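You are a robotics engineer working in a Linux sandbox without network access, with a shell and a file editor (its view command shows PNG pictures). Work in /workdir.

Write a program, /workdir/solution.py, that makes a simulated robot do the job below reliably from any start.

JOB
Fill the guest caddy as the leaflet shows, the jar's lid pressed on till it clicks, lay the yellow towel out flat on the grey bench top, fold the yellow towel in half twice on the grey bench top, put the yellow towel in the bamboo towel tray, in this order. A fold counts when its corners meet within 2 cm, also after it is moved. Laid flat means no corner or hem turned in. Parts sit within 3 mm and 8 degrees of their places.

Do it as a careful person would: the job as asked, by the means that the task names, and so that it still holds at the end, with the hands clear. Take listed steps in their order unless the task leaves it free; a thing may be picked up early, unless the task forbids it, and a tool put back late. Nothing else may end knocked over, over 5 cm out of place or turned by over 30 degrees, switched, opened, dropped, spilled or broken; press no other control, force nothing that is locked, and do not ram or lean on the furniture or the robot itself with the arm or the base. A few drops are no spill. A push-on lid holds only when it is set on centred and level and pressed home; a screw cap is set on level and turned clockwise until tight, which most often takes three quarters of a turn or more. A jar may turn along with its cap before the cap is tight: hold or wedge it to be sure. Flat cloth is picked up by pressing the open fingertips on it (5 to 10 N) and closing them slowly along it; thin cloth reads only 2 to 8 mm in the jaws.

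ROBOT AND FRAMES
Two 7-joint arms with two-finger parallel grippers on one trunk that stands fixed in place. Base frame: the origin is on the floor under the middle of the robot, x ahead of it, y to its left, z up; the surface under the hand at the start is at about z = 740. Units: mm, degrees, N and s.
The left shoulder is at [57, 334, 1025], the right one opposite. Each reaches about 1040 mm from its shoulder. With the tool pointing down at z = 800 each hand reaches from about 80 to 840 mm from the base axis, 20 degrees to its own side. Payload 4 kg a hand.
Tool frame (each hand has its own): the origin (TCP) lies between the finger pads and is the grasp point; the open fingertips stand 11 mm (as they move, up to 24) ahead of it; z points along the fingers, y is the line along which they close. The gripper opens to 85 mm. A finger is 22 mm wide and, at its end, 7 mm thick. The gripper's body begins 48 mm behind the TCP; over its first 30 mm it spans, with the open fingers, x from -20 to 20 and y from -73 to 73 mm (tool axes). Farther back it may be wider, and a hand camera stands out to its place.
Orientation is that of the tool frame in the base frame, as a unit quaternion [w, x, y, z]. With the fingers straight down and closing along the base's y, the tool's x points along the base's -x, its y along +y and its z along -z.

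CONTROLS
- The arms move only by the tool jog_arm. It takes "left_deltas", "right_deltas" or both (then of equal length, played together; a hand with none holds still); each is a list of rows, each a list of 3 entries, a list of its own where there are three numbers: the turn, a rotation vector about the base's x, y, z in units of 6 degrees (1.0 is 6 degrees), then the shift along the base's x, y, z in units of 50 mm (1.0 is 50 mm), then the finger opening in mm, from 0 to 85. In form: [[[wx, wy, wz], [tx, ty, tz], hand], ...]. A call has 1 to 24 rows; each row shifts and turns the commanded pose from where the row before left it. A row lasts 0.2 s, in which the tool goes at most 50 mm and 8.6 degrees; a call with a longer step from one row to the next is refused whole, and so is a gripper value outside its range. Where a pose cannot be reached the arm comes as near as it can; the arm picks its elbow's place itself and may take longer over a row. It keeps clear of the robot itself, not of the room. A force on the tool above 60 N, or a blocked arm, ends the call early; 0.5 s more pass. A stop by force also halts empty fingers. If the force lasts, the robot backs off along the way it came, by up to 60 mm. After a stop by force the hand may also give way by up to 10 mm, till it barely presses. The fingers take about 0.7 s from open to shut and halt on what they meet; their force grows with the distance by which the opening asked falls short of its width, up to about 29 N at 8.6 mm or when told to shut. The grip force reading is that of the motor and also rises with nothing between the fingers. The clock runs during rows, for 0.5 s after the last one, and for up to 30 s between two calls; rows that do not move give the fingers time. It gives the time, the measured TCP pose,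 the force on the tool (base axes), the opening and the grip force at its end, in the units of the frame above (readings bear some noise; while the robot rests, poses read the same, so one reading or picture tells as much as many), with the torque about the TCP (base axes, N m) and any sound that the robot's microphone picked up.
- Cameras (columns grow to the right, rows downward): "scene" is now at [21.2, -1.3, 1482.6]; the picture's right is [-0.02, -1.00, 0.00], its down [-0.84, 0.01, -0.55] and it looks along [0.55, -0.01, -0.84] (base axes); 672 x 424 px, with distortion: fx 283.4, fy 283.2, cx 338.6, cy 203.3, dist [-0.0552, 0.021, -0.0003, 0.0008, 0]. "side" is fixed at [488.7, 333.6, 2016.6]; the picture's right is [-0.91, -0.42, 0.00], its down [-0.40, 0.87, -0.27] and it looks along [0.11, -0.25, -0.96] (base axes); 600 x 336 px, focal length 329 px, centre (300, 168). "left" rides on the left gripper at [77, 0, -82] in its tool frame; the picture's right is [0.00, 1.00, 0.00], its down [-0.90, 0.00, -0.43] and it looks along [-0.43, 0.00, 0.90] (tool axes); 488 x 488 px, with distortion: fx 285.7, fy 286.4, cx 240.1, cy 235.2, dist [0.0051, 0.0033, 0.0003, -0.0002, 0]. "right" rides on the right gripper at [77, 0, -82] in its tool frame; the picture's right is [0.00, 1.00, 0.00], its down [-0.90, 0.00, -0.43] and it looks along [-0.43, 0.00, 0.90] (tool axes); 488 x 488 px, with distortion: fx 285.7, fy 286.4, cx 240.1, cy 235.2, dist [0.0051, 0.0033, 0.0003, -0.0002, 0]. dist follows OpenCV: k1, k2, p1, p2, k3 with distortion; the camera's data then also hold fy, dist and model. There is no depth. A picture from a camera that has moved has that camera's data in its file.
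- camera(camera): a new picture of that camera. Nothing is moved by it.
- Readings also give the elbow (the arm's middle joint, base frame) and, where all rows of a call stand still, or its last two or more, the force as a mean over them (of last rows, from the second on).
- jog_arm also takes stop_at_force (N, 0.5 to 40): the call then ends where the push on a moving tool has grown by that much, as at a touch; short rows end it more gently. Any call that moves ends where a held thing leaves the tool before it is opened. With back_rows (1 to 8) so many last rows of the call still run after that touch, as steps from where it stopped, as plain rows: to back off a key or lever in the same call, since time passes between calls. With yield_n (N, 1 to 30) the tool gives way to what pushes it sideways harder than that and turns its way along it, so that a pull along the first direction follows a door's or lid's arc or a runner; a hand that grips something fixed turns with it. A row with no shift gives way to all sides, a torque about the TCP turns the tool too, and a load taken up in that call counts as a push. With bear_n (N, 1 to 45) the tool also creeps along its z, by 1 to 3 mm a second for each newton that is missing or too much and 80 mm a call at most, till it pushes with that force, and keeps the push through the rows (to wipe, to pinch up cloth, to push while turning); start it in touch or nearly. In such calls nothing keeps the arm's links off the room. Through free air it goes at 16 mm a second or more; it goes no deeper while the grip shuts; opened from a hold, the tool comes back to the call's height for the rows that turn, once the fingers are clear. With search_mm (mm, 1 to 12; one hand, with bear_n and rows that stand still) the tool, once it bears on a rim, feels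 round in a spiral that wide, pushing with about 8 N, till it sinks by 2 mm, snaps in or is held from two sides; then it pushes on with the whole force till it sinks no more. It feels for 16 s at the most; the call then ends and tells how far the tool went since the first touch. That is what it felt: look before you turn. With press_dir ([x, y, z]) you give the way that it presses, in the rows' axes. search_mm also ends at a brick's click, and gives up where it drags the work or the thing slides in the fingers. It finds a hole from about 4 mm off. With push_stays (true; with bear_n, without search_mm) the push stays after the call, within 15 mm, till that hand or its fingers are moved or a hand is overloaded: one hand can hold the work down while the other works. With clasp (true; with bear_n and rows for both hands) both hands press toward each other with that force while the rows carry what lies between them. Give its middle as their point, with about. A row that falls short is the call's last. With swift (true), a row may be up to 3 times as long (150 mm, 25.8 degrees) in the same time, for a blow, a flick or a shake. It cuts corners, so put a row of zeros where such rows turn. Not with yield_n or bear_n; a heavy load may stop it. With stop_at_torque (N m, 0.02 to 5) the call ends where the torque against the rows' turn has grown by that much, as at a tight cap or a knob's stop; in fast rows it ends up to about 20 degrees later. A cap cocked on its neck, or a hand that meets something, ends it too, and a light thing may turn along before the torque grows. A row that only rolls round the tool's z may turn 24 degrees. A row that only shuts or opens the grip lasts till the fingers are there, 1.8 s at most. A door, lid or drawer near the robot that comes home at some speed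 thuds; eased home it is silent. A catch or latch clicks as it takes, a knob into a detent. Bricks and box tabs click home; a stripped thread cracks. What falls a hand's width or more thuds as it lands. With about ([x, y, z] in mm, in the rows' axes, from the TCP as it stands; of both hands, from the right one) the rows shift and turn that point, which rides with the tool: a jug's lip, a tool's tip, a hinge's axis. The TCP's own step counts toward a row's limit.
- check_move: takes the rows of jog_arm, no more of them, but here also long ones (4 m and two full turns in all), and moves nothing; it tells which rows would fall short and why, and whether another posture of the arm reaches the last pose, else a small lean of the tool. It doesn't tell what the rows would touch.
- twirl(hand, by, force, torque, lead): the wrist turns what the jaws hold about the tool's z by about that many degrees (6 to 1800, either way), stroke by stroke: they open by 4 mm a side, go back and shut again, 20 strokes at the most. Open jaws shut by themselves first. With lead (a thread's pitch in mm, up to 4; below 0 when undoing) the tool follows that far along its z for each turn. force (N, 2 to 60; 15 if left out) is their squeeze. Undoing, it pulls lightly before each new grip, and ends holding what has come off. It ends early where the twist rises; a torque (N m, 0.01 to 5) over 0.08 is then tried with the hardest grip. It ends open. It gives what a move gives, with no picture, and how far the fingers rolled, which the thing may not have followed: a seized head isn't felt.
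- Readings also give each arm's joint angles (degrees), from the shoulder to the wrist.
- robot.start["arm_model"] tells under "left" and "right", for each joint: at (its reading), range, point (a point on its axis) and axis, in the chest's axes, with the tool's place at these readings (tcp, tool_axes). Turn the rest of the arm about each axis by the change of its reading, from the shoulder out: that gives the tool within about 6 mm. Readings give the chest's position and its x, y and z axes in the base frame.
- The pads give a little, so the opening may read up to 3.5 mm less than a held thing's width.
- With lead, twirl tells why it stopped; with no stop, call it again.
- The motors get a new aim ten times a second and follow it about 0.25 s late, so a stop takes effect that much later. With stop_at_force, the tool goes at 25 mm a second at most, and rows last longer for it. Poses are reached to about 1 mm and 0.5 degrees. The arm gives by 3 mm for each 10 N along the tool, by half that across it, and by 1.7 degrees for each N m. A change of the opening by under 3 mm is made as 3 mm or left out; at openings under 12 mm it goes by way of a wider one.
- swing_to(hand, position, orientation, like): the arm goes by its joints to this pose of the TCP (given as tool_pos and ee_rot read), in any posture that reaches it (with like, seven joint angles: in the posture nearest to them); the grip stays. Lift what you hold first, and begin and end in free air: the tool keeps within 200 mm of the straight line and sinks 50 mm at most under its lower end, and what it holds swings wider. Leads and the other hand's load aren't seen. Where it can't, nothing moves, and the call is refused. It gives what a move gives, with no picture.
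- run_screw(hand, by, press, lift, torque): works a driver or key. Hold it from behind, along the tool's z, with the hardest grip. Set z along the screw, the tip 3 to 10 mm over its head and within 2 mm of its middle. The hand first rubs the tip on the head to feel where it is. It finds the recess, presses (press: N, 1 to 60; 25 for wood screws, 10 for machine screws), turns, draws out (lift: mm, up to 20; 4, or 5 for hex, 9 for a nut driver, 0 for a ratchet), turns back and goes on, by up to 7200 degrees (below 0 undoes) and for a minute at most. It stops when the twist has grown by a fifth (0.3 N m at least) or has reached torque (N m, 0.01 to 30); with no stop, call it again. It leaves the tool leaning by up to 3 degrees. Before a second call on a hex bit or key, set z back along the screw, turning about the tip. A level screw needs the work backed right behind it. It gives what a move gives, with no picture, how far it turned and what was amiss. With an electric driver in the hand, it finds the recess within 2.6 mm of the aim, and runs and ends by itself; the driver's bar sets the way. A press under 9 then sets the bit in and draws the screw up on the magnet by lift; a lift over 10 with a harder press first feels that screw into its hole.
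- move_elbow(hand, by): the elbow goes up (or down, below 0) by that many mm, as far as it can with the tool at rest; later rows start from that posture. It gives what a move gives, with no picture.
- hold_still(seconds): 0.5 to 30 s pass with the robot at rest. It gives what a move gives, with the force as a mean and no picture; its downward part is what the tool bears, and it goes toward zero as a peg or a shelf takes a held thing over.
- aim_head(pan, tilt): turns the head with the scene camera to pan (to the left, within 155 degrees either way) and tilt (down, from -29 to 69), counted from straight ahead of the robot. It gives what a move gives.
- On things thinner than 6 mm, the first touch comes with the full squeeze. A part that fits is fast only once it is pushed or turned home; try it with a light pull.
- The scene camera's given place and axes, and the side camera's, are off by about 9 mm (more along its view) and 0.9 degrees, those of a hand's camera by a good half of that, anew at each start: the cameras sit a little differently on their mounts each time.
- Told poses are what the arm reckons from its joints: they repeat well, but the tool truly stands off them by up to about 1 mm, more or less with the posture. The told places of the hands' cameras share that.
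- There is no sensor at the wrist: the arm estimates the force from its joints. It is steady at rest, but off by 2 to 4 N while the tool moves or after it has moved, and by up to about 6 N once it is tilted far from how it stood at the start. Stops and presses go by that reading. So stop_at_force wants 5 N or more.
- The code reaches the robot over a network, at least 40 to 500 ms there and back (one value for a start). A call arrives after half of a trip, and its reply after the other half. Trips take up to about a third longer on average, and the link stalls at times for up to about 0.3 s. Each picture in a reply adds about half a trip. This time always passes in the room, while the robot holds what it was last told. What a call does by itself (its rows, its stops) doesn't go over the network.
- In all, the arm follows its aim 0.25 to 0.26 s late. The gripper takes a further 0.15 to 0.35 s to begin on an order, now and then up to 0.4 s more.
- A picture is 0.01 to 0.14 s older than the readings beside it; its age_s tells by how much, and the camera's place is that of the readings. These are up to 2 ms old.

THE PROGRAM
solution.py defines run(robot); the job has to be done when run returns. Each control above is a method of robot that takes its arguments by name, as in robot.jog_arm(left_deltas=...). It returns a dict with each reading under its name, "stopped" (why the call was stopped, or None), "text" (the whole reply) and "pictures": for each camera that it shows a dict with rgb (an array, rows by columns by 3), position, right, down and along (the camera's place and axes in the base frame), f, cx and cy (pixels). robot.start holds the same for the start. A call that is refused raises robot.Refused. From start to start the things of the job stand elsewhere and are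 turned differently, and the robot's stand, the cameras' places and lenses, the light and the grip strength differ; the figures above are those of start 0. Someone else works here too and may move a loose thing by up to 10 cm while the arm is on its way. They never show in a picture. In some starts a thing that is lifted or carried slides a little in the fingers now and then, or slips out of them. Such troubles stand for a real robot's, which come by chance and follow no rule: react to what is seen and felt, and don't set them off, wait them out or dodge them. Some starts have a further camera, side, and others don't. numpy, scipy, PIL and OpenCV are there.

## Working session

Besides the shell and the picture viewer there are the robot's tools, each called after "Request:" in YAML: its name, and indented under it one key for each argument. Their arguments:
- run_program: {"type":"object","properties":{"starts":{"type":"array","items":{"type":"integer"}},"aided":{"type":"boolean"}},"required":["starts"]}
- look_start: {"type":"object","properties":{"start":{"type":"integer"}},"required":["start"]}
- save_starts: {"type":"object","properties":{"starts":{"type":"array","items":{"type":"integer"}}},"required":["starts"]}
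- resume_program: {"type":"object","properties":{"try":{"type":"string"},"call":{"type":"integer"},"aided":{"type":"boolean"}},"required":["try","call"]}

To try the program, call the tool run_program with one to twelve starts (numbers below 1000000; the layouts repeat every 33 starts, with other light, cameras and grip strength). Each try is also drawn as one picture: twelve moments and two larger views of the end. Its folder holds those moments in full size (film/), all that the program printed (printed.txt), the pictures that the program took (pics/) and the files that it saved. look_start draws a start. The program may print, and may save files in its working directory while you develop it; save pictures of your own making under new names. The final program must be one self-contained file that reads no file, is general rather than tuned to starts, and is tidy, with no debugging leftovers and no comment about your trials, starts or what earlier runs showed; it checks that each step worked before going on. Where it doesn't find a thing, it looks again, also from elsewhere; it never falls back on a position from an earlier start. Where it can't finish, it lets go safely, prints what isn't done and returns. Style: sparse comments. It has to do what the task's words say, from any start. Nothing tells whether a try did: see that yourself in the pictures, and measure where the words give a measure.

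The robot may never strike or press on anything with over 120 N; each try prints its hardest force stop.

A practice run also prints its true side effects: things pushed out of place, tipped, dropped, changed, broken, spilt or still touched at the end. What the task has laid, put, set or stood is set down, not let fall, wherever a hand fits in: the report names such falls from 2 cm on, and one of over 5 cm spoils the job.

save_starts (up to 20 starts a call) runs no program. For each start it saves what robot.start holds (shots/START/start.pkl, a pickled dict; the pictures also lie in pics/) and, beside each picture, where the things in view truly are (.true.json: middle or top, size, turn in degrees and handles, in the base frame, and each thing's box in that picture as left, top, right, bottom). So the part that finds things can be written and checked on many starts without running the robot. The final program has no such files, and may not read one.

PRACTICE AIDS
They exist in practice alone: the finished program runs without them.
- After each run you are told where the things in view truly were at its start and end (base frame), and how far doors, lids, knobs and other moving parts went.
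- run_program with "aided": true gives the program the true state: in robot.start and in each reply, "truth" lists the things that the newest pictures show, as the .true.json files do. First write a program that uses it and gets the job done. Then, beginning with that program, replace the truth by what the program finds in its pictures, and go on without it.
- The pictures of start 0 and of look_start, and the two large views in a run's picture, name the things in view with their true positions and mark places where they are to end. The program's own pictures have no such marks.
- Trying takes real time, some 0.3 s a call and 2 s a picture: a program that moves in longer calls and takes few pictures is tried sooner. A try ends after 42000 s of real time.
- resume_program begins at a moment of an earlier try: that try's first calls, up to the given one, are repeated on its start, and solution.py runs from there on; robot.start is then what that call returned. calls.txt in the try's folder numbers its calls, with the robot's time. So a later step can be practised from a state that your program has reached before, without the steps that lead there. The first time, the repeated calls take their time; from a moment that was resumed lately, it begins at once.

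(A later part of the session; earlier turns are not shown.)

View /workdir/v/a.png

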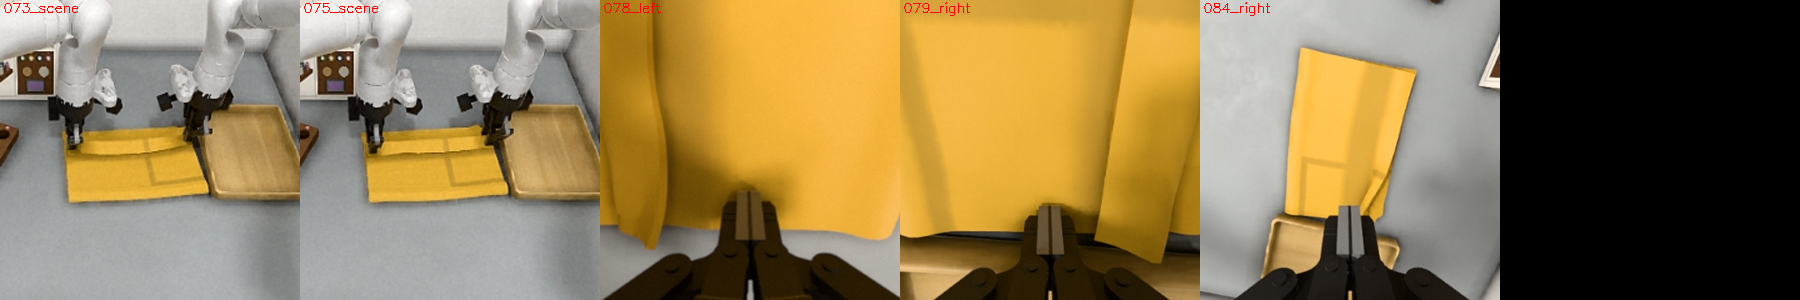

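```bash
cd /workdir; ls; ls dev; wc -l dev/p*.py dev/old_p50.py dev/x*.py; cat dev/build.sh
```

```text
dev
pics
runs
shots
solution.py
start0
v
base0.py
build.sh
cal0.npy
cal1.npy
dev_common.py
exp.py
fake3.py
geo0.py
kin0.py
lg.sh
mock.py
mont.py
off.py
old_p50.py
ov.py
p10_core.py
p20_vision.py
p40_outline.py
p50_towel.py
strip.py
t1.py
t2.py
t3.py
t4.py
t5.py
t6.py
t7.py
x1.py
x2.py
x3.py
x4.py
x5.py
x6.py
x7.py
xlib.py
  452 dev/p10_core.py
   99 dev/p20_vision.py
   88 dev/p40_outline.py
  141 dev/p50_towel.py
  190 dev/old_p50.py
   19 dev/x1.py
   11 dev/x2.py
   26 dev/x3.py
   31 dev/x4.py
   24 dev/x5.py
   20 dev/x6.py
   21 dev/x7.py
   59 dev/xlib.py
 1181 total
#!/bin/bash
# build.sh EXPERIMENT : parts + dev logging + experiment
cd /workdir; cat dev/p[1-8]0_*.py dev/dev_common.py dev/$1 > solution.py
```

```bash
cd /workdir; cat dev/p10_core.py
```

```text
"""Fills the guest caddy, then lays out, folds and puts away the yellow towel.

Lengths are in mm and angles in degrees, in the base frame unless a name says otherwise.
"""
import functools
import itertools
from collections import namedtuple

import cv2
import numpy as np
from scipy.ndimage import gaussian_filter1d, maximum_filter1d, minimum_filter1d
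from scipy.optimize import least_squares
from scipy.spatial.transform import Rotation

X, Y, Z = np.eye(3)
DOWN = np.diag([-1.0, 1.0, -1.0])
BENCH_WIDTH, BENCH_DEPTH = 1140.0, 780.0
CAMERA_AT = np.array([77.0, 0.0, -82.0])
CAMERA_TILT = 25.5
JOINT_STEP = 10.0
TOOL_BALLS = np.array([[0, 0, -260, 48], [0, 0, -210, 46], [0, 0, -165, 46], [0, 0, -120, 42], [0, 30, -70, 36],
                       [0, -30, -70, 36], [0, 22, -20, 22], [0, -22, -20, 22], [0, 14, 10, 15], [0, -14, 10, 15],
                       [82, 0, -93, 32], [52, 24, -180, 28], [52, -24, -180, 28]], float)


class Trouble(Exception):
    """A step did not work out."""


# ---------------------------------------------------------------- geometry

def vec(*parts):
    return np.hstack(parts).astype(float)


def norm(v):
    return float(np.linalg.norm(v))


def unit(v):
    return np.asarray(v, float) / max(norm(v), 1e-9)


def turn(axis, degrees):
    return cv2.Rodrigues(np.asarray(axis, float) * np.radians(degrees))[0]


def rotvec(R):
    return Rotation.from_matrix(R).as_rotvec(degrees=True)


def heading(v):
    return float(np.degrees(np.arctan2(v[1], v[0])))


def toward(degrees):
    return turn(Z, degrees) @ X


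def wrap(degrees, period=360.0):
    return (degrees + period / 2) % period - period / 2


def orthonormal(M):
    u, _, v = np.linalg.svd(M)
    return u @ v


def facing(yaw, pitch=0.0):
    """Tool axes with the camera behind a hand that faces yaw; pitch swings the fingers forward."""
    return turn(Z, yaw) @ turn(Y, -pitch) @ DOWN


def tip_ahead(opening):
    return float(np.interp(opening, [0, 20, 40, 60, 85], [24, 24, 22.5, 19, 11]))


class Pose(namedtuple("Pose", "p R")):
    def __matmul__(self, other):
        return Pose(self.p + self.R @ other.p, self.R @ other.R)

    def inverse(self):
        return Pose(-self.R.T @ self.p, self.R.T)

    def apply(self, points):
        return np.asarray(points, float) @ self.R.T + self.p

    def shifted(self, by):
        return Pose(self.p + by, self.R)

    def at_height(self, z):
        return Pose(vec(self.p[:2], z), self.R)

    def blend(self, other, t):
        return Pose(self.p + t * (other.p - self.p), turn(rotvec(other.R @ self.R.T), t) @ self.R)

    def steps_to(self, other, step, angle):
        return max(norm(other.p - self.p) / step, norm(rotvec(other.R @ self.R.T)) / angle)

    @property
    def yaw(self):
        return heading(self.R[:, 0])


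def standing(x, y, z, yaw=0.0):
    return Pose(vec(x, y, z), turn(Z, yaw))


# ---------------------------------------------------------------- arms

class Chain:
    """Kinematics of one arm."""

    def __init__(self, model, chest):
        self.limits = np.array(model["range"], float)
        self.at = np.array(model["at"], float)
        self.points = np.array(model["point"], float) + chest
        self.axes = np.array([unit(a) for a in model["axis"]])
        self.tool = Pose(vec(model["tcp"]) + chest, orthonormal(np.array(model["tool_axes"]).T))
        self.upright, points, axes = self.forward(np.zeros(7))
        self.signs = np.sign(axes.sum(1))
        self.shoulder = vec(points[0, :2], points[1, 2])
        self.lengths = np.diff(vec(points[1::2, 2], self.upright.p[2]))

    def forward(self, q):
        R, t, points, axes = np.eye(3), np.zeros(3), [], []
        for point, axis, angle in zip(self.points, self.axes, q - self.at):
            points.append(R @ point + t)
            axes.append(R @ axis)
            R = R @ turn(axis, angle)
            t = points[-1] - R @ point
        return Pose(t, R) @ self.tool, np.array(points), np.array(axes)

    def settle(self, q, goal, rounds):
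        """Least joint motion onto a pose, as the arm's own controller makes it."""
        for _ in range(rounds):
            pose, points, axes = self.forward(q)
            error = np.concatenate([goal.p - pose.p, 300 * cv2.Rodrigues(goal.R @ pose.R.T)[0].ravel()])
            if norm(error) < 1:
                break
            J = np.vstack([np.cross(axes, pose.p - points).T, 300 * axes.T])
            q = q + np.degrees(J.T @ np.linalg.solve(J @ J.T + 50 * np.eye(6), error))
        return q, norm(error)

    def follow(self, q, poses):
        """Joint angles along straight moves through the poses, or None if out of reach."""
        track, here = [q], self.forward(q)[0]
        for goal in poses:
            count = int(here.steps_to(goal, 40, 10)) + 1
            for i in range(count):
                q, error = self.settle(q, here.blend(goal, (i + 1) / count), 5)
                if error > 3:
                    return None
                track.append(q)
            here = goal
        return track

    def stations(self, q, poses):
        """Joint angles at each of the poses in turn."""
        return [q := self.follow(q, [pose])[-1] for pose in poses]

    def postures(self, goal):
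        """Joint angles that reach a pose, for several places of the elbow."""
        upper, fore, hand = self.lengths
        wrist = goal.p - hand * goal.R[:, 2] - self.shoulder
        span = norm(wrist)
        if not 240 < span < upper + fore - 0.5:
            return
        along = wrist / span
        up = unit(Z - along * along[2])
        foot = (upper ** 2 - fore ** 2 + span ** 2) / (2 * span)
        for swivel in range(-75, 76, 15):
            elbow = along * foot + turn(along, swivel) @ up * np.sqrt(upper ** 2 - foot ** 2)
            u, f = unit(elbow), unit(wrist - elbow)
            bend = np.degrees(np.arccos(np.clip(u @ f, -1, 1)))
            x = unit(f - u * (u @ f))
            shoulder = np.column_stack([x, np.cross(u, x), u])
            rest = (shoulder @ turn(Y, bend)).T @ goal.R @ self.upright.R.T
            for a, b in itertools.product(self.twists(shoulder), self.twists(rest)):
                q = wrap(vec(a, bend, b) * self.signs)
                if self.margin(q) > 0 and abs(q[0]) < 120 and abs(q[2]) < 130:
                    q, error = self.settle(q, goal, 8)
                    if error < 3:
                        yield q

    @staticmethod
    def twists(R):
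        a = vec(heading(R[:2, 2]), np.degrees(np.arccos(np.clip(R[2, 2], -1, 1))), heading((-R[2, 0], R[2, 1])))
        return a, a * [1, -1, 1] + [180, 0, 180]

    def margin(self, q):
        return min((q - self.limits[:, 0]).min(), (self.limits[:, 1] - q).min())

    def body(self, q):
        """Balls (x, y, z, radius) that stand for the arm and its gripper."""
        pose, points, _ = self.forward(q)
        links = np.vstack([np.linspace(self.shoulder, points[3], 7)[:-1], np.linspace(points[3], points[5], 6)])
        return np.vstack([np.c_[links, np.full(12, 48.0)], np.c_[pose.apply(TOOL_BALLS[:, :3]), TOOL_BALLS[:, 3]]])


def apart(a, b):
    return float((np.linalg.norm(a[:, None, :3] - b[:, :3], axis=2) - a[:, 3:] - b[:, 3]).min())


class Hand:
    """One arm and its gripper."""

    def __init__(self, rig, name):
        self.rig, self.name = rig, name
        self.side = 1 if name == "left" else -1
        self.chain = Chain(rig.state["arm_model"][name], vec(rig.state["chest position"]))
        self.grip = 85.0 if self.opening > 80 else 0.0
        self.mount = np.zeros(6)

    def reading(self, key):
        return self.rig.state[f"{self.name}_{key}"]

    @property
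    def pose(self):
        w, x, y, z = self.reading("ee_rot")
        return Pose(vec(self.reading("tool_pos")), Rotation.from_quat([x, y, z, w]).as_matrix())

    @property
    def joints(self):
        return vec(self.reading("joint angles"))

    @property
    def opening(self):
        return self.reading("opening")

    @property
    def force(self):
        return vec(self.reading("contact_force"))

    def awkwardness(self, q):
        bench = self.rig.bench
        pose, points, _ = self.chain.forward(q)
        elbow, wrist = points[3], points[5]
        gap = min(bench.room(elbow) - 50, bench.room(wrist) - 46, bench.room(pose.apply([0, 0, -150])) - 42,
                  bench.room(pose.apply(CAMERA_AT)) - 25, min(elbow[2], wrist[2]) - bench.z - 100)
        return (max(0, 40 - gap) ** 2 / 120 + max(0, 14 - self.chain.margin(q)) ** 2 / 12
                + max(0, 210 - norm(elbow[:2])) / 10 + max(0, 130 - self.side * elbow[1]) / 40
                + max(0, 10 - abs(q[1])) / 10)

    def strain(self, track):
        """How awkward a run of postures is, not counting a way out of the first; from 10 on it is not safe."""
        if track is None:
            return np.inf
        costs = [self.awkwardness(q) for q in track]
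        while len(costs) > 1 and costs[1] < costs[0] + 0.05:
            del costs[0]
        jump = np.abs(np.diff(track, axis=0)).max() if len(track) > 1 else 0
        return max(costs) + max(0, jump - 22) / 3

    def eased(self, pose, axis=None):
        """The pose, leant about the fingertips just enough to be well within reach."""
        upper, fore, hand = self.chain.lengths
        tips = pose.apply([0, 0, 24])
        axis = unit(np.cross(tips - self.chain.shoulder, Z)) if axis is None else axis
        for lean in sorted(range(-60, 80, 2), key=abs):
            R = turn(axis, lean) @ pose.R
            wrist = tips - (hand + 24) * R[:, 2] - self.chain.shoulder
            span = norm(wrist)
            if 290 < span < 708:
                inner = np.degrees(np.arccos((span ** 2 + fore ** 2 - upper ** 2) / (2 * span * fore)))
                forearm = turn(unit(np.cross(Z, wrist)), inner) @ unit(wrist)
                if forearm @ R[:, 2] > np.cos(np.radians(103)):
                    return Pose(tips - 24 * R[:, 2], R)
        return pose

    def clear(self, track):
        """Whether a run of postures keeps away from the other arm as it stands."""
        other = self.rig.other(self)
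        there = other.chain.body(other.joints)
        gaps = [apart(self.chain.body(q), there) for q in track]
        return min(gaps) > min(12, gaps[0] - 2)

    def ways(self, poses, limit=10.0):
        """Strain and first joint angles of the ways through the poses, best first."""
        found = []
        for q in self.chain.postures(poses[0]):
            if (q[5] > -25 or self.joints[5] < 0) and self.awkwardness(q) < limit:
                strain = max(self.awkwardness(q), self.strain(self.chain.follow(q, poses[1:])))
                if strain < limit:
                    found.append((strain, q))
        return sorted(found, key=lambda way: way[0] + norm(way[1] - self.joints) / 400)

    def can_swing(self, a, b):
        track = [a + (b - a) * t for t in np.linspace(0, 1, int(np.abs(b - a).max() / 10) + 2)]
        places = np.array([self.chain.forward(q)[0].p for q in track])
        line = np.linspace(places[0], places[-1], len(places))
        return (self.strain(track) < 10 and self.clear(track) and (places - line)[:, 2].min() > -20
                and np.linalg.norm(places - line, axis=1).max() < 70)

    def swing(self, goal, q):
        x, y, z, w = Rotation.from_matrix(goal.R).as_quat()
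        self.rig.call("swing_to", hand=self.name, position=goal.p.tolist(), orientation=[w, x, y, z], like=q.tolist())
        if self.rig.stopped:
            raise Trouble(self.rig.stopped)

    def swing_route(self, a, b, depth=3):
        """Postures that keep a swing from a to b near the straight line."""
        if self.can_swing(a, b):
            return [b]
        if depth == 0:
            return None
        middle = (a + b) / 2
        place = (self.chain.forward(a)[0].p + self.chain.forward(b)[0].p) / 2
        middle, error = self.chain.settle(middle, Pose(place, self.chain.forward(middle)[0].R), 12)
        if error > 3:
            return None
        first, second = self.swing_route(a, middle, depth - 1), self.swing_route(middle, b, depth - 1)
        return first and second and first + second

    def route(self, goal, then=(), heed=True):
        """Strain, arrival posture and swings (none for a straight move) of the best way to a pose."""
        track = self.chain.follow(self.joints, [goal])
        best = np.inf, None, []
        if track is not None and (not heed or self.clear(track)):
            best = max(self.strain(track), self.strain(self.chain.follow(track[-1], then))), track[-1], []
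        for strain, q in self.ways([goal, *then], min(10, best[0] - 1.5)) if best[0] > 2 else ():
            swings = self.swing_route(self.joints, q) if heed else [q]
            if swings:
                return strain + 1.5, q, swings
        return best

    def travel(self, goal, then=(), grip=None):
        """Goes through free air to a pose, in a posture that also suits the poses after it."""
        strain, _, swings = self.route(goal, then)
        if strain >= 10:
            raise Trouble(f"the {self.name} hand has no safe way to {goal.p.round()}")
        for q in swings:
            self.swing(goal if q is swings[-1] else self.chain.forward(q)[0], q)
        if not swings:
            self.move(goal, grip=grip)
        elif grip is not None:
            self.set_grip(grip)

    def move(self, *poses, grip=None, **options):
        if grip is not None:
            self.grip = float(grip)
        self.rig.move({self: poses}, **options)

    def shift(self, by, **options):
        self.move(self.pose.shifted(by), **options)

    def home_in(self, goal, within=0.45, tries=5):
        for _ in range(tries):
            if norm((self.pose.p - goal.p)[:2]) < within and self.pose.steps_to(goal, 1.5, 0.5) < 1:
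                return
            self.move(goal)

        if opening != self.grip:
            self.grip = float(opening)
            self.stay(1)

    def stay(self, rows, **options):
        self.rig.play({self: [(self.pose, self.grip)] * rows}, **options)

    def look(self):
        return View(self.rig.picture(self.name), self)


class Rig:
    """The robot, with its newest readings."""

    def __init__(self, robot):
        self.robot = robot
        self.state = dict(robot.start)
        self.stopped, self.text = None, ""
        self.bench = None
        self.hands = self.left, self.right = Hand(self, "left"), Hand(self, "right")

    def call(self, control, **arguments):
        try:
            reply = getattr(self.robot, control)(**arguments)
        except self.robot.Refused as refusal:
            raise Trouble(f"{control} was refused: {refusal}") from refusal
        self.state.update(reply)
        self.stopped, self.text = reply.get("stopped"), reply.get("text", "")
        return reply

    def picture(self, camera):
        return self.call("camera", camera=camera)["pictures"][camera]

    def wait(self, seconds):
        self.call("hold_still", seconds=seconds)

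    def other(self, hand):
        return self.left if hand is self.right else self.right

    def play(self, tracks, **options):
        """Plays a list of (pose, opening) for each hand, one entry to a row."""
        rows = {}
        for hand, track in tracks.items():
            before = [hand.pose] + [pose for pose, _ in track]
            rows[f"{hand.name}_deltas"] = [
                [(rotvec(b.R @ a.R.T) / 6).tolist(), ((b.p - a.p) / 50).tolist(), float(np.clip(opening, 0, 85))]
                for a, (b, opening) in zip(before, track)]
            hand.grip = float(track[-1][1])
        for first in range(0, len(track), 24):
            self.call("jog_arm", **{key: value[first:first + 24] for key, value in rows.items()}, **options)
            if self.stopped:
                break

    def move(self, paths, step=40.0, angle=8.0, may_stop=False, **options):
        """Moves the hands together, in straight lines through equally many poses."""
        paths = {hand: [hand.pose, *path] for hand, path in paths.items()}
        legs = [max(path[i].steps_to(path[i + 1], step, angle) for path in paths.values())
                for i in range(len(next(iter(paths.values()))) - 1)]
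        marks = np.cumsum([0, *np.maximum(legs, 1e-6)])

        def pose_at(hand, time):
            t = np.interp(time, marks, np.arange(len(marks)))
            i = min(int(t), len(legs) - 1)
            return paths[hand][i].blend(paths[hand][i + 1], t - i)

        # Rows that ask for fast joints make the arm throw its elbow outward, so they are shortened.
        times = np.linspace(0, marks[-1], int(np.ceil(marks[-1])) + 1)
        effort = np.ones(len(times) - 1)
        for hand in paths:
            track = [hand.joints]
            for time in times[1:]:
                track.append(hand.chain.settle(track[-1], pose_at(hand, time), 5)[0])
            effort = np.maximum(effort, np.abs(np.diff(track, axis=0)).max(1) / JOINT_STEP)
        spent = np.cumsum([0, *np.minimum(effort, 4)])
        times = np.interp(np.linspace(0, spent[-1], int(np.ceil(spent[-1] - 1e-6)) + 1)[1:], spent, times)
        self.play({hand: [(pose_at(hand, time), hand.grip) for time in times] for hand in paths}, **options)
        if self.stopped and not may_stop and "stop_at_force" not in options:
            raise Trouble(self.stopped)
        for hand, path in paths.items():
            if not self.stopped and "bear_n" not in options and hand.pose.steps_to(path[-1], 15, 6) > 1:
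                raise Trouble(f"the {hand.name} hand fell short of {path[-1].p.round()}")


class Bench:
    """The bench top, which has walls at its sides and back."""

    def __init__(self, front, left, z):
        self.front, self.left, self.z = front, left, z

    @property
    def right(self):
        return self.left - BENCH_WIDTH

    @property
    def middle(self):
        return self.left - BENCH_WIDTH / 2

    def room(self, point):
        return min(self.left - point[1], point[1] - self.right, self.front + BENCH_DEPTH - point[0])
```

```bash
cd /workdir; cat dev/p20_vision.py dev/p40_outline.py dev/p50_towel.py
```

```text
# ---------------------------------------------------------------- pictures

def block(x, y, z):
    return np.array(list(itertools.product(x, y, z)), float)


def gripper_blocks(opening):
    """Corners of convex parts that enclose the gripper, in the tool frame."""
    half, tip = opening / 2, tip_ahead(opening)
    parts = [block((-21, 21), (-45, 45), (-80, -46)), block((-38, 38), (-45, 45), (-150, -80))]
    for s in (-1, 1):
        knuckle = block((-20, 20), (s * half, s * (half + 27)), (tip - 52, tip - 40))
        parts.append(np.vstack([block((-11, 11), (s * half, s * (half + 8)), (tip,)),
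                                block((-11, 11), (s * half, s * (half + 14)), (tip - 40,))]))
        parts.append(np.vstack([knuckle, block((-20, 20), (s * 10, s * (62 + half / 4)), (-80,))]))
    return parts


class View:
    """A picture and the geometry of its camera."""

    def __init__(self, picture, hand=None):
        self.rgb = picture["rgb"].astype(np.float32)
        self.told = Pose(vec(picture["position"]),
                         orthonormal(np.array([picture["right"], picture["down"], picture["along"]]).T))
        self.focal = vec(picture["f"], picture.get("fy", picture["f"]))
        self.centre = vec(picture["cx"], picture["cy"])
        self.dist = vec(picture.get("dist", np.zeros(5)))
        self.hand = hand
        self.free = np.ones(self.rgb.shape[:2], np.uint8)
        if hand:
            self.tool = hand.pose
            for part in gripper_blocks(hand.opening):
                self.hide(self.tool.apply(part), 14)

    def camera(self, mount=None):
        if self.hand is None:
            return self.told
        mount = self.hand.mount if mount is None else mount
        return self.told @ Pose(mount[:3], turn(mount[3:], 1))

    def project(self, points, mount=None):
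        eye = self.camera(mount)
        local = (np.asarray(points, float) - eye.p) @ eye.R
        x, y = np.moveaxis(np.clip(local[..., :2] / np.maximum(local[..., 2:], 5), -2.5, 2.5), -1, 0)
        k1, k2, p1, p2, _ = self.dist
        r = x * x + y * y
        gain = 1 + k1 * r + k2 * r * r
        bent = [x * gain + 2 * p1 * x * y + p2 * (r + 2 * x * x), y * gain + p1 * (r + 2 * y * y) + 2 * p2 * x * y]
        return np.stack(bent, -1) * self.focal + self.centre

    def locate(self, pixels, z):
        """Where the rays through the pixels meet a level plane."""
        eye = self.camera()
        flat = cv2.undistortPoints((np.reshape(pixels, (-1, 1, 2)) - self.centre) / self.focal, np.eye(3), self.dist)
        rays = np.c_[flat[:, 0], np.ones(len(flat))] @ eye.R.T
        return eye.p + rays * ((z - eye.p[2]) / np.minimum(rays[:, 2:], -1e-3))

    def hide(self, points, margin=2):
        hull = cv2.convexHull(self.project(points).round().astype(np.int32))
        cv2.fillPoly(self.free, [hull], 0)
        cv2.polylines(self.free, [hull], True, 0, margin)

    def read(self, image, pixels, how=cv2.INTER_LINEAR):
        pixels = np.asarray(pixels, np.float32)
        return cv2.remap(image, pixels.reshape(len(pixels), -1, 2), None, how).reshape(pixels.shape[:-1] + image.shape[2:])

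    def shows(self, pixels):
        inside = ((pixels > 3) & (pixels < np.array(self.free.shape[::-1]) - 4)).all(-1)
        return inside & (self.read(self.free, pixels, cv2.INTER_NEAREST) > 0)

    def grey(self, bench):
        """The colour in which this picture shows the bench top."""
        grid = Grid(bench.front + 30, bench.front + 580, bench.right + 30, bench.left - 30, 10)
        pixels = self.project(grid.points(bench.z))
        colours = self.read(self.rgb, pixels)[self.shows(pixels)]
        dull = colours[(np.ptp(colours, axis=1) < 0.25 * colours.max(1)) & (colours.max(1) > 50)]
        return np.median(dull if len(dull) > 20 else self.rgb.reshape(-1, 3), axis=0) + 1

    def plan(self, grid, z):
        """The picture laid out on a level plane, and where it is valid."""
        pixels = self.project(grid.points(z))
        return self.read(self.rgb, pixels), self.shows(pixels)


class Grid:
    """Cells of a plan view; rows run along x and columns along y."""

    def __init__(self, x0, x1, y0, y1, cell):
        self.origin, self.cell = vec(x0, y0), cell
        self.shape = int((x1 - x0) / cell) + 1, int((y1 - y0) / cell) + 1

    def place(self, cells):
        return self.origin + np.asarray(cells, float) * self.cell

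    def points(self, z):
        return np.dstack([self.place(np.dstack(np.indices(self.shape))), np.full(self.shape, z)])


# ---------------------------------------------------------------- seeing the towel

TOWEL_SHORT, TOWEL_LONG = 300.0, 400.0
Corner = namedtuple("Corner", "p inward angle sides")


def yellowness(rgb, grey):
    """Above 1 for the towel, below 1 for wood; glare pales them both."""
    r, g, b = np.moveaxis(rgb / grey, -1, 0)
    return (np.minimum(r, g) - b) / (np.maximum(r, g) + 0.08) / np.interp(rgb[..., 0], [190, 245], [0.41, 0.315])


def fit_line(points):
    middle = points.mean(0)
    along = np.linalg.svd(points - middle, full_matrices=False)[2][0]
    return middle, along * np.sign(along @ (points[-1] - points[0]))


def cross(a, b):
    return a[..., 0] * b[..., 1] - a[..., 1] * b[..., 0]


def meet(first, second):
    (p, u), (q, v) = first, second
    return p + u * cross(q - p, v) / cross(u, v)


class Outline:
    """The towel's silhouette, laid on a level plane."""

    def __init__(self, views, bench, z, cell=1.5):
        grid = Grid(bench.front - 60, bench.front + BENCH_DEPTH - 60, bench.right, bench.left, cell)
        score, seen = np.zeros(grid.shape), np.zeros(grid.shape, bool)
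        for view in views:
            rgb, valid = view.plan(grid, z)
            fresh = valid & ~seen
            score[fresh] = yellowness(rgb[fresh], view.grey(bench))
            seen |= valid
        core = cv2.morphologyEx((score > 1).astype(np.uint8), cv2.MORPH_OPEN, np.ones((3, 3)))
        count, labels = cv2.connectedComponents(cv2.dilate(core, np.ones((5, 5))) & (score > 0.6))
        weight = np.bincount(labels[core > 0], minlength=count)
        if weight.max() * cell ** 2 < 600:
            raise Trouble("the towel is not in sight")
        mask = (labels == weight.argmax()).astype(np.uint8)
        cells = max(cv2.findContours(mask, cv2.RETR_EXTERNAL, cv2.CHAIN_APPROX_NONE)[0], key=len)[:, 0, ::-1]
        blind = cv2.dilate((~seen).astype(np.uint8), np.ones((7, 7)), borderValue=1)[tuple(cells.T)] > 0
        rim = gaussian_filter1d(grid.place(cells), 1.2, axis=0, mode="wrap")
        run = np.cumsum(np.linalg.norm(rim - np.roll(rim, 1, 0), axis=1))
        marks = np.arange(run[0], run[-1])
        self.rim = np.c_[np.interp(marks, run, rim[:, 0]), np.interp(marks, run, rim[:, 1])]
        self.blind = np.interp(marks, run, blind) > 0
        if cross(self.rim, np.roll(self.rim, -1, 0)).sum() < 0:
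            self.rim, self.blind = self.rim[::-1], self.blind[::-1]
        self.area = cross(self.rim, np.roll(self.rim, -1, 0)).sum() / 2
        self.middle = grid.place(np.argwhere(mask).mean(0))
        self.corners = self.find_corners()

    def depth(self, point):
        """How far inside the silhouette a point lies."""
        return cv2.pointPolygonTest(self.rim.astype(np.float32), tuple(map(float, point[:2])), True)

    def straight_run(self, start, way):
        """The rim points from one of them on, as far as they keep to a line."""
        order = (start + way * np.arange(min(450, len(self.rim) // 2))) % len(self.rim)
        points, end = self.rim[order], 20
        while end + 5 < len(points) and not self.blind[order[end:end + 5]].any():
            chord = unit(points[end + 5] - points[3])
            if np.abs(cross(points[3:end + 5] - points[3], chord)).max() > 2.5 + end / 70:
                break
            end += 5
        return points[3:end]

    def find_corners(self):
        back, ahead = np.roll(self.rim, 20, 0) - self.rim, np.roll(self.rim, -20, 0) - self.rim
        angles = np.degrees(np.arctan2(cross(ahead, back), (ahead * back).sum(1))) % 360
        sharpest = minimum_filter1d(angles, 31, mode="wrap")
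        clear = ~maximum_filter1d(self.blind, 41, mode="wrap")
        corners = []
        for i in np.flatnonzero((angles == sharpest) & (angles < 140) & clear):
            runs = [self.straight_run(i, way) for way in (1, -1)]
            (_, u), (_, v) = lines = [fit_line(run[:50]) for run in runs]
            tip = meet(*lines) if abs(cross(u, v)) > 0.3 else self.rim[i]
            tip = tip if norm(tip - self.rim[i]) < 8 else self.rim[i]
            angle = np.degrees(np.arccos(np.clip(u @ v, -1, 1)))
            corners.append(Corner(tip, unit(u + v), angle, [run[-1] - tip for run in runs]))
        return corners


# ---------------------------------------------------------------- handling the towel

RIDGE = 31.0
LEANS = {0: 0, 16: 1.6, -16: 1.6, 30: 3, -30: 3}
Spot = namedtuple("Spot", "p height along")
Pinch = namedtuple("Pinch", "p along thickness opening dip follow", defaults=(3.0, 52.0, 0.0, 1.0))


def hem_pinch(corner, along, across, **manner):
    """A pinch that closes along a hem, with its outer finger on the corner."""
    return Pinch(corner + RIDGE * along + 11 * across, heading(along), **manner)


class Hold:
    """A pinch, with the side that the hand faces and its lean about the closing line."""

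    def __init__(self, hand, pinch, twist, lean):
        self.hand, self.pinch, self.twist, self.lean = hand, pinch, twist, lean
        self.down = self.pose(Spot(pinch.p, pinch.thickness + 2, pinch.along), level=True)
        if pinch.dip:
            tilt = turn(toward(pinch.along + 90), -np.degrees(pinch.dip / (pinch.opening + 7)))
            self.down = Pose(self.down.apply([0, 0, 24]) - 24 * tilt @ self.down.R[:, 2] - pinch.dip / 2 * Z, tilt @ self.down.R)

    def pose(self, spot, level=False):
        """The tool's pose with the pinched cloth at a spot."""
        R = facing(spot.along + self.twist, self.lean)
        tips = vec(spot.p, self.hand.rig.bench.z + spot.height)
        pose = self.hand.eased(Pose(tips - 24 * R[:, 2], R), R[:, 1] if level else None)
        return pose.shifted(Z * (11 * abs(pose.R[2, 0]) + 25 * abs(pose.R[2, 1])))

    @property
    def place(self):
        return self.hand.pose.apply([0, 0, 24])[:2]


class TowelWork:
    def __init__(self, rig, lane):
        self.rig, self.bench, self.lane = rig, rig.bench, lane
        self.holds = {}

    def at(self, x, y):
        return vec(self.bench.front + x, self.bench.middle + y)

    def park(self, hand):
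        place = vec(self.bench.front + 170, self.bench.middle + hand.side * 360, self.bench.z + 280)
        hand.travel(hand.eased(Pose(place, facing(hand.side * 80))))

    def survey(self, hand, centre, yaw, height=430):
        eye = vec(centre, self.bench.z + height) - 15 * toward(yaw)
        hand.travel(hand.eased(Pose(eye, facing(yaw, -8))))
        view = hand.look()
        outline = Outline([view], self.bench, self.bench.z + 3)
        note(view, outline)
        return outline

    def plan(self, pinches, path):
        """Holds for the pinches that let the hands follow the path, which gives the spots for a hold."""
        @functools.cache
        def option(hand, twist, lean):
            if hand not in pinches:
                hold, q = self.holds[hand], hand.joints
                poses = [hand.pose, hand.pose, *map(hold.pose, path(hold))]
                strain = min(hand.strain(hand.chain.follow(q, poses)), 9)
            else:
                hold = Hold(hand, pinches[hand], twist, lean)
                poses = [hold.down.shifted(80 * Z), hold.down, *map(hold.pose, path(hold))]
                strain, q, _ = hand.route(poses[0], poses[1:], heed=len(pinches) == 1)
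            return strain, hold, poses, strain < 10 and [hand.chain.body(q) for q in hand.chain.stations(q, poses)]

        hands = [hand for hand in self.rig.hands[::-1] if hand in pinches or hand in self.holds]
        choices = itertools.product(*[[((twist, lean), LEANS[lean]) for twist in (90, -90) for lean in LEANS]
                                      if hand in pinches else [((0, 0), 0)] for hand in hands])
        best, chosen = np.inf, None
        for choice in sorted(choices, key=lambda choice: sum(cost for _, cost in choice)):
            cost = sum(cost for _, cost in choice)
            if cost >= best:
                break
            options = [option(hand, *manner) for hand, (manner, _) in zip(hands, choice)]
            if all(bodies for *_, bodies in options):
                gap = min(map(apart, options[0][3], options[1][3])) if len(hands) == 2 else np.inf
                cost += sum(strain for strain, *_ in options) + max(0, 30 - gap) / 5
                if gap > 12 and cost < best:
                    best, chosen = cost, [(hold, poses) for _, hold, poses, _ in options if hold.hand in pinches]
        if chosen is None:
            raise Trouble("the towel cannot be taken there")
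        print('   plan', round(best, 1), [(h.hand.name, int(h.twist), h.lean) for h, _ in chosen])
        return chosen

    def pinch(self, pinches, path, force=8):
        chosen = self.plan(pinches, path)
        for hold, poses in chosen:
            hold.hand.travel(poses[0], poses[1:], grip=hold.pinch.opening)
            self.holds[hold.hand] = hold
        self.rig.move({hold.hand: [hold.down] for hold, _ in chosen}, step=25)
        for attempt in range(3):
            # The hand follows its outer finger in, so that the inner one keeps the rest of the towel in place.
            steps = np.linspace(0, 1, 8)
            self.rig.play({hand: [(hand.pose.shifted(toward(pinch.along) * went * pinch.follow * (pinch.opening / 2 - 4)), pinch.opening * (1 - shut))
                                  for went, shut in zip([0, *steps, 1], [*steps, 1, 1])] for hand, pinch in pinches.items()},
                          bear_n=force, press_dir=[0, 0, -1])
            pinches = {hand: pinch for hand, pinch in pinches.items() if hand.opening < 2.2}
            if not pinches: return
            for hand, pinch in pinches.items():
                hand.set_grip(10); hand.shift(15*Z); hand.move(self.holds[hand].down.shifted(15*Z),grip=pinch.opening); hand.move(self.holds[hand].down)
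        raise Trouble("the pinch caught no cloth")

    def carry(self, path, part=slice(None), step=35, **options):
        self.rig.move({hand: [hold.pose(spot) for spot in path(hold)[part]] for hand, hold in self.holds.items()},
                      step=step, **options)

    def release(self, *hands, opening=30):
        self.rig.play({hand: [(hand.pose, opening)] for hand in hands})
        self.rig.move({hand: [hand.eased(hand.pose.shifted(90 * Z))] for hand in hands})
        for hand in hands:
            self.holds.pop(hand, None)

    def fold(self, pinches, goals, height):
        """Carries a hem over in an arc and brushes its turned-back edge flat."""
        def path(hold):
            pinch = hold.pinch
            start = pinch.p + 24 * toward(pinch.along)[:2]
            run = goals[hold.hand] - start
            return [Spot(start + t * run, height + lift * (norm(run) + 30), pinch.along)
                    for t, lift in ((0.04, 0.12), (0.38, 0.38), (0.58, 0.38), (0.9, 0.1), (1, 0))]

        self.pinch(pinches, path)
        self.carry(path, slice(3), step=25)
        self.carry(path, slice(3, None), step=20)
        self.rig.picture("scene")
        self.rig.play({hand: [(hand.pose, 24)] for hand in pinches})
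        self.rig.picture("scene")
        def brush(stations):
            return lambda hold: [Spot(goals[hold.hand] + ahead * toward(hold.pinch.along)[:2], height + up, hold.pinch.along) for ahead, up in stations]
        self.carry(brush([(0, 40)]))
        for hand in pinches: hand.grip = 0
        self.carry(brush([(-55, 40), (-55, 30), (-52, -3)]), step=20)
        for hand in pinches: self.rig.picture(hand.name)
        self.carry(brush([(-22, -1), (5, 12), (30, 18), (55, 18), (60, 70)]), step=12)
        self.holds.clear()
```

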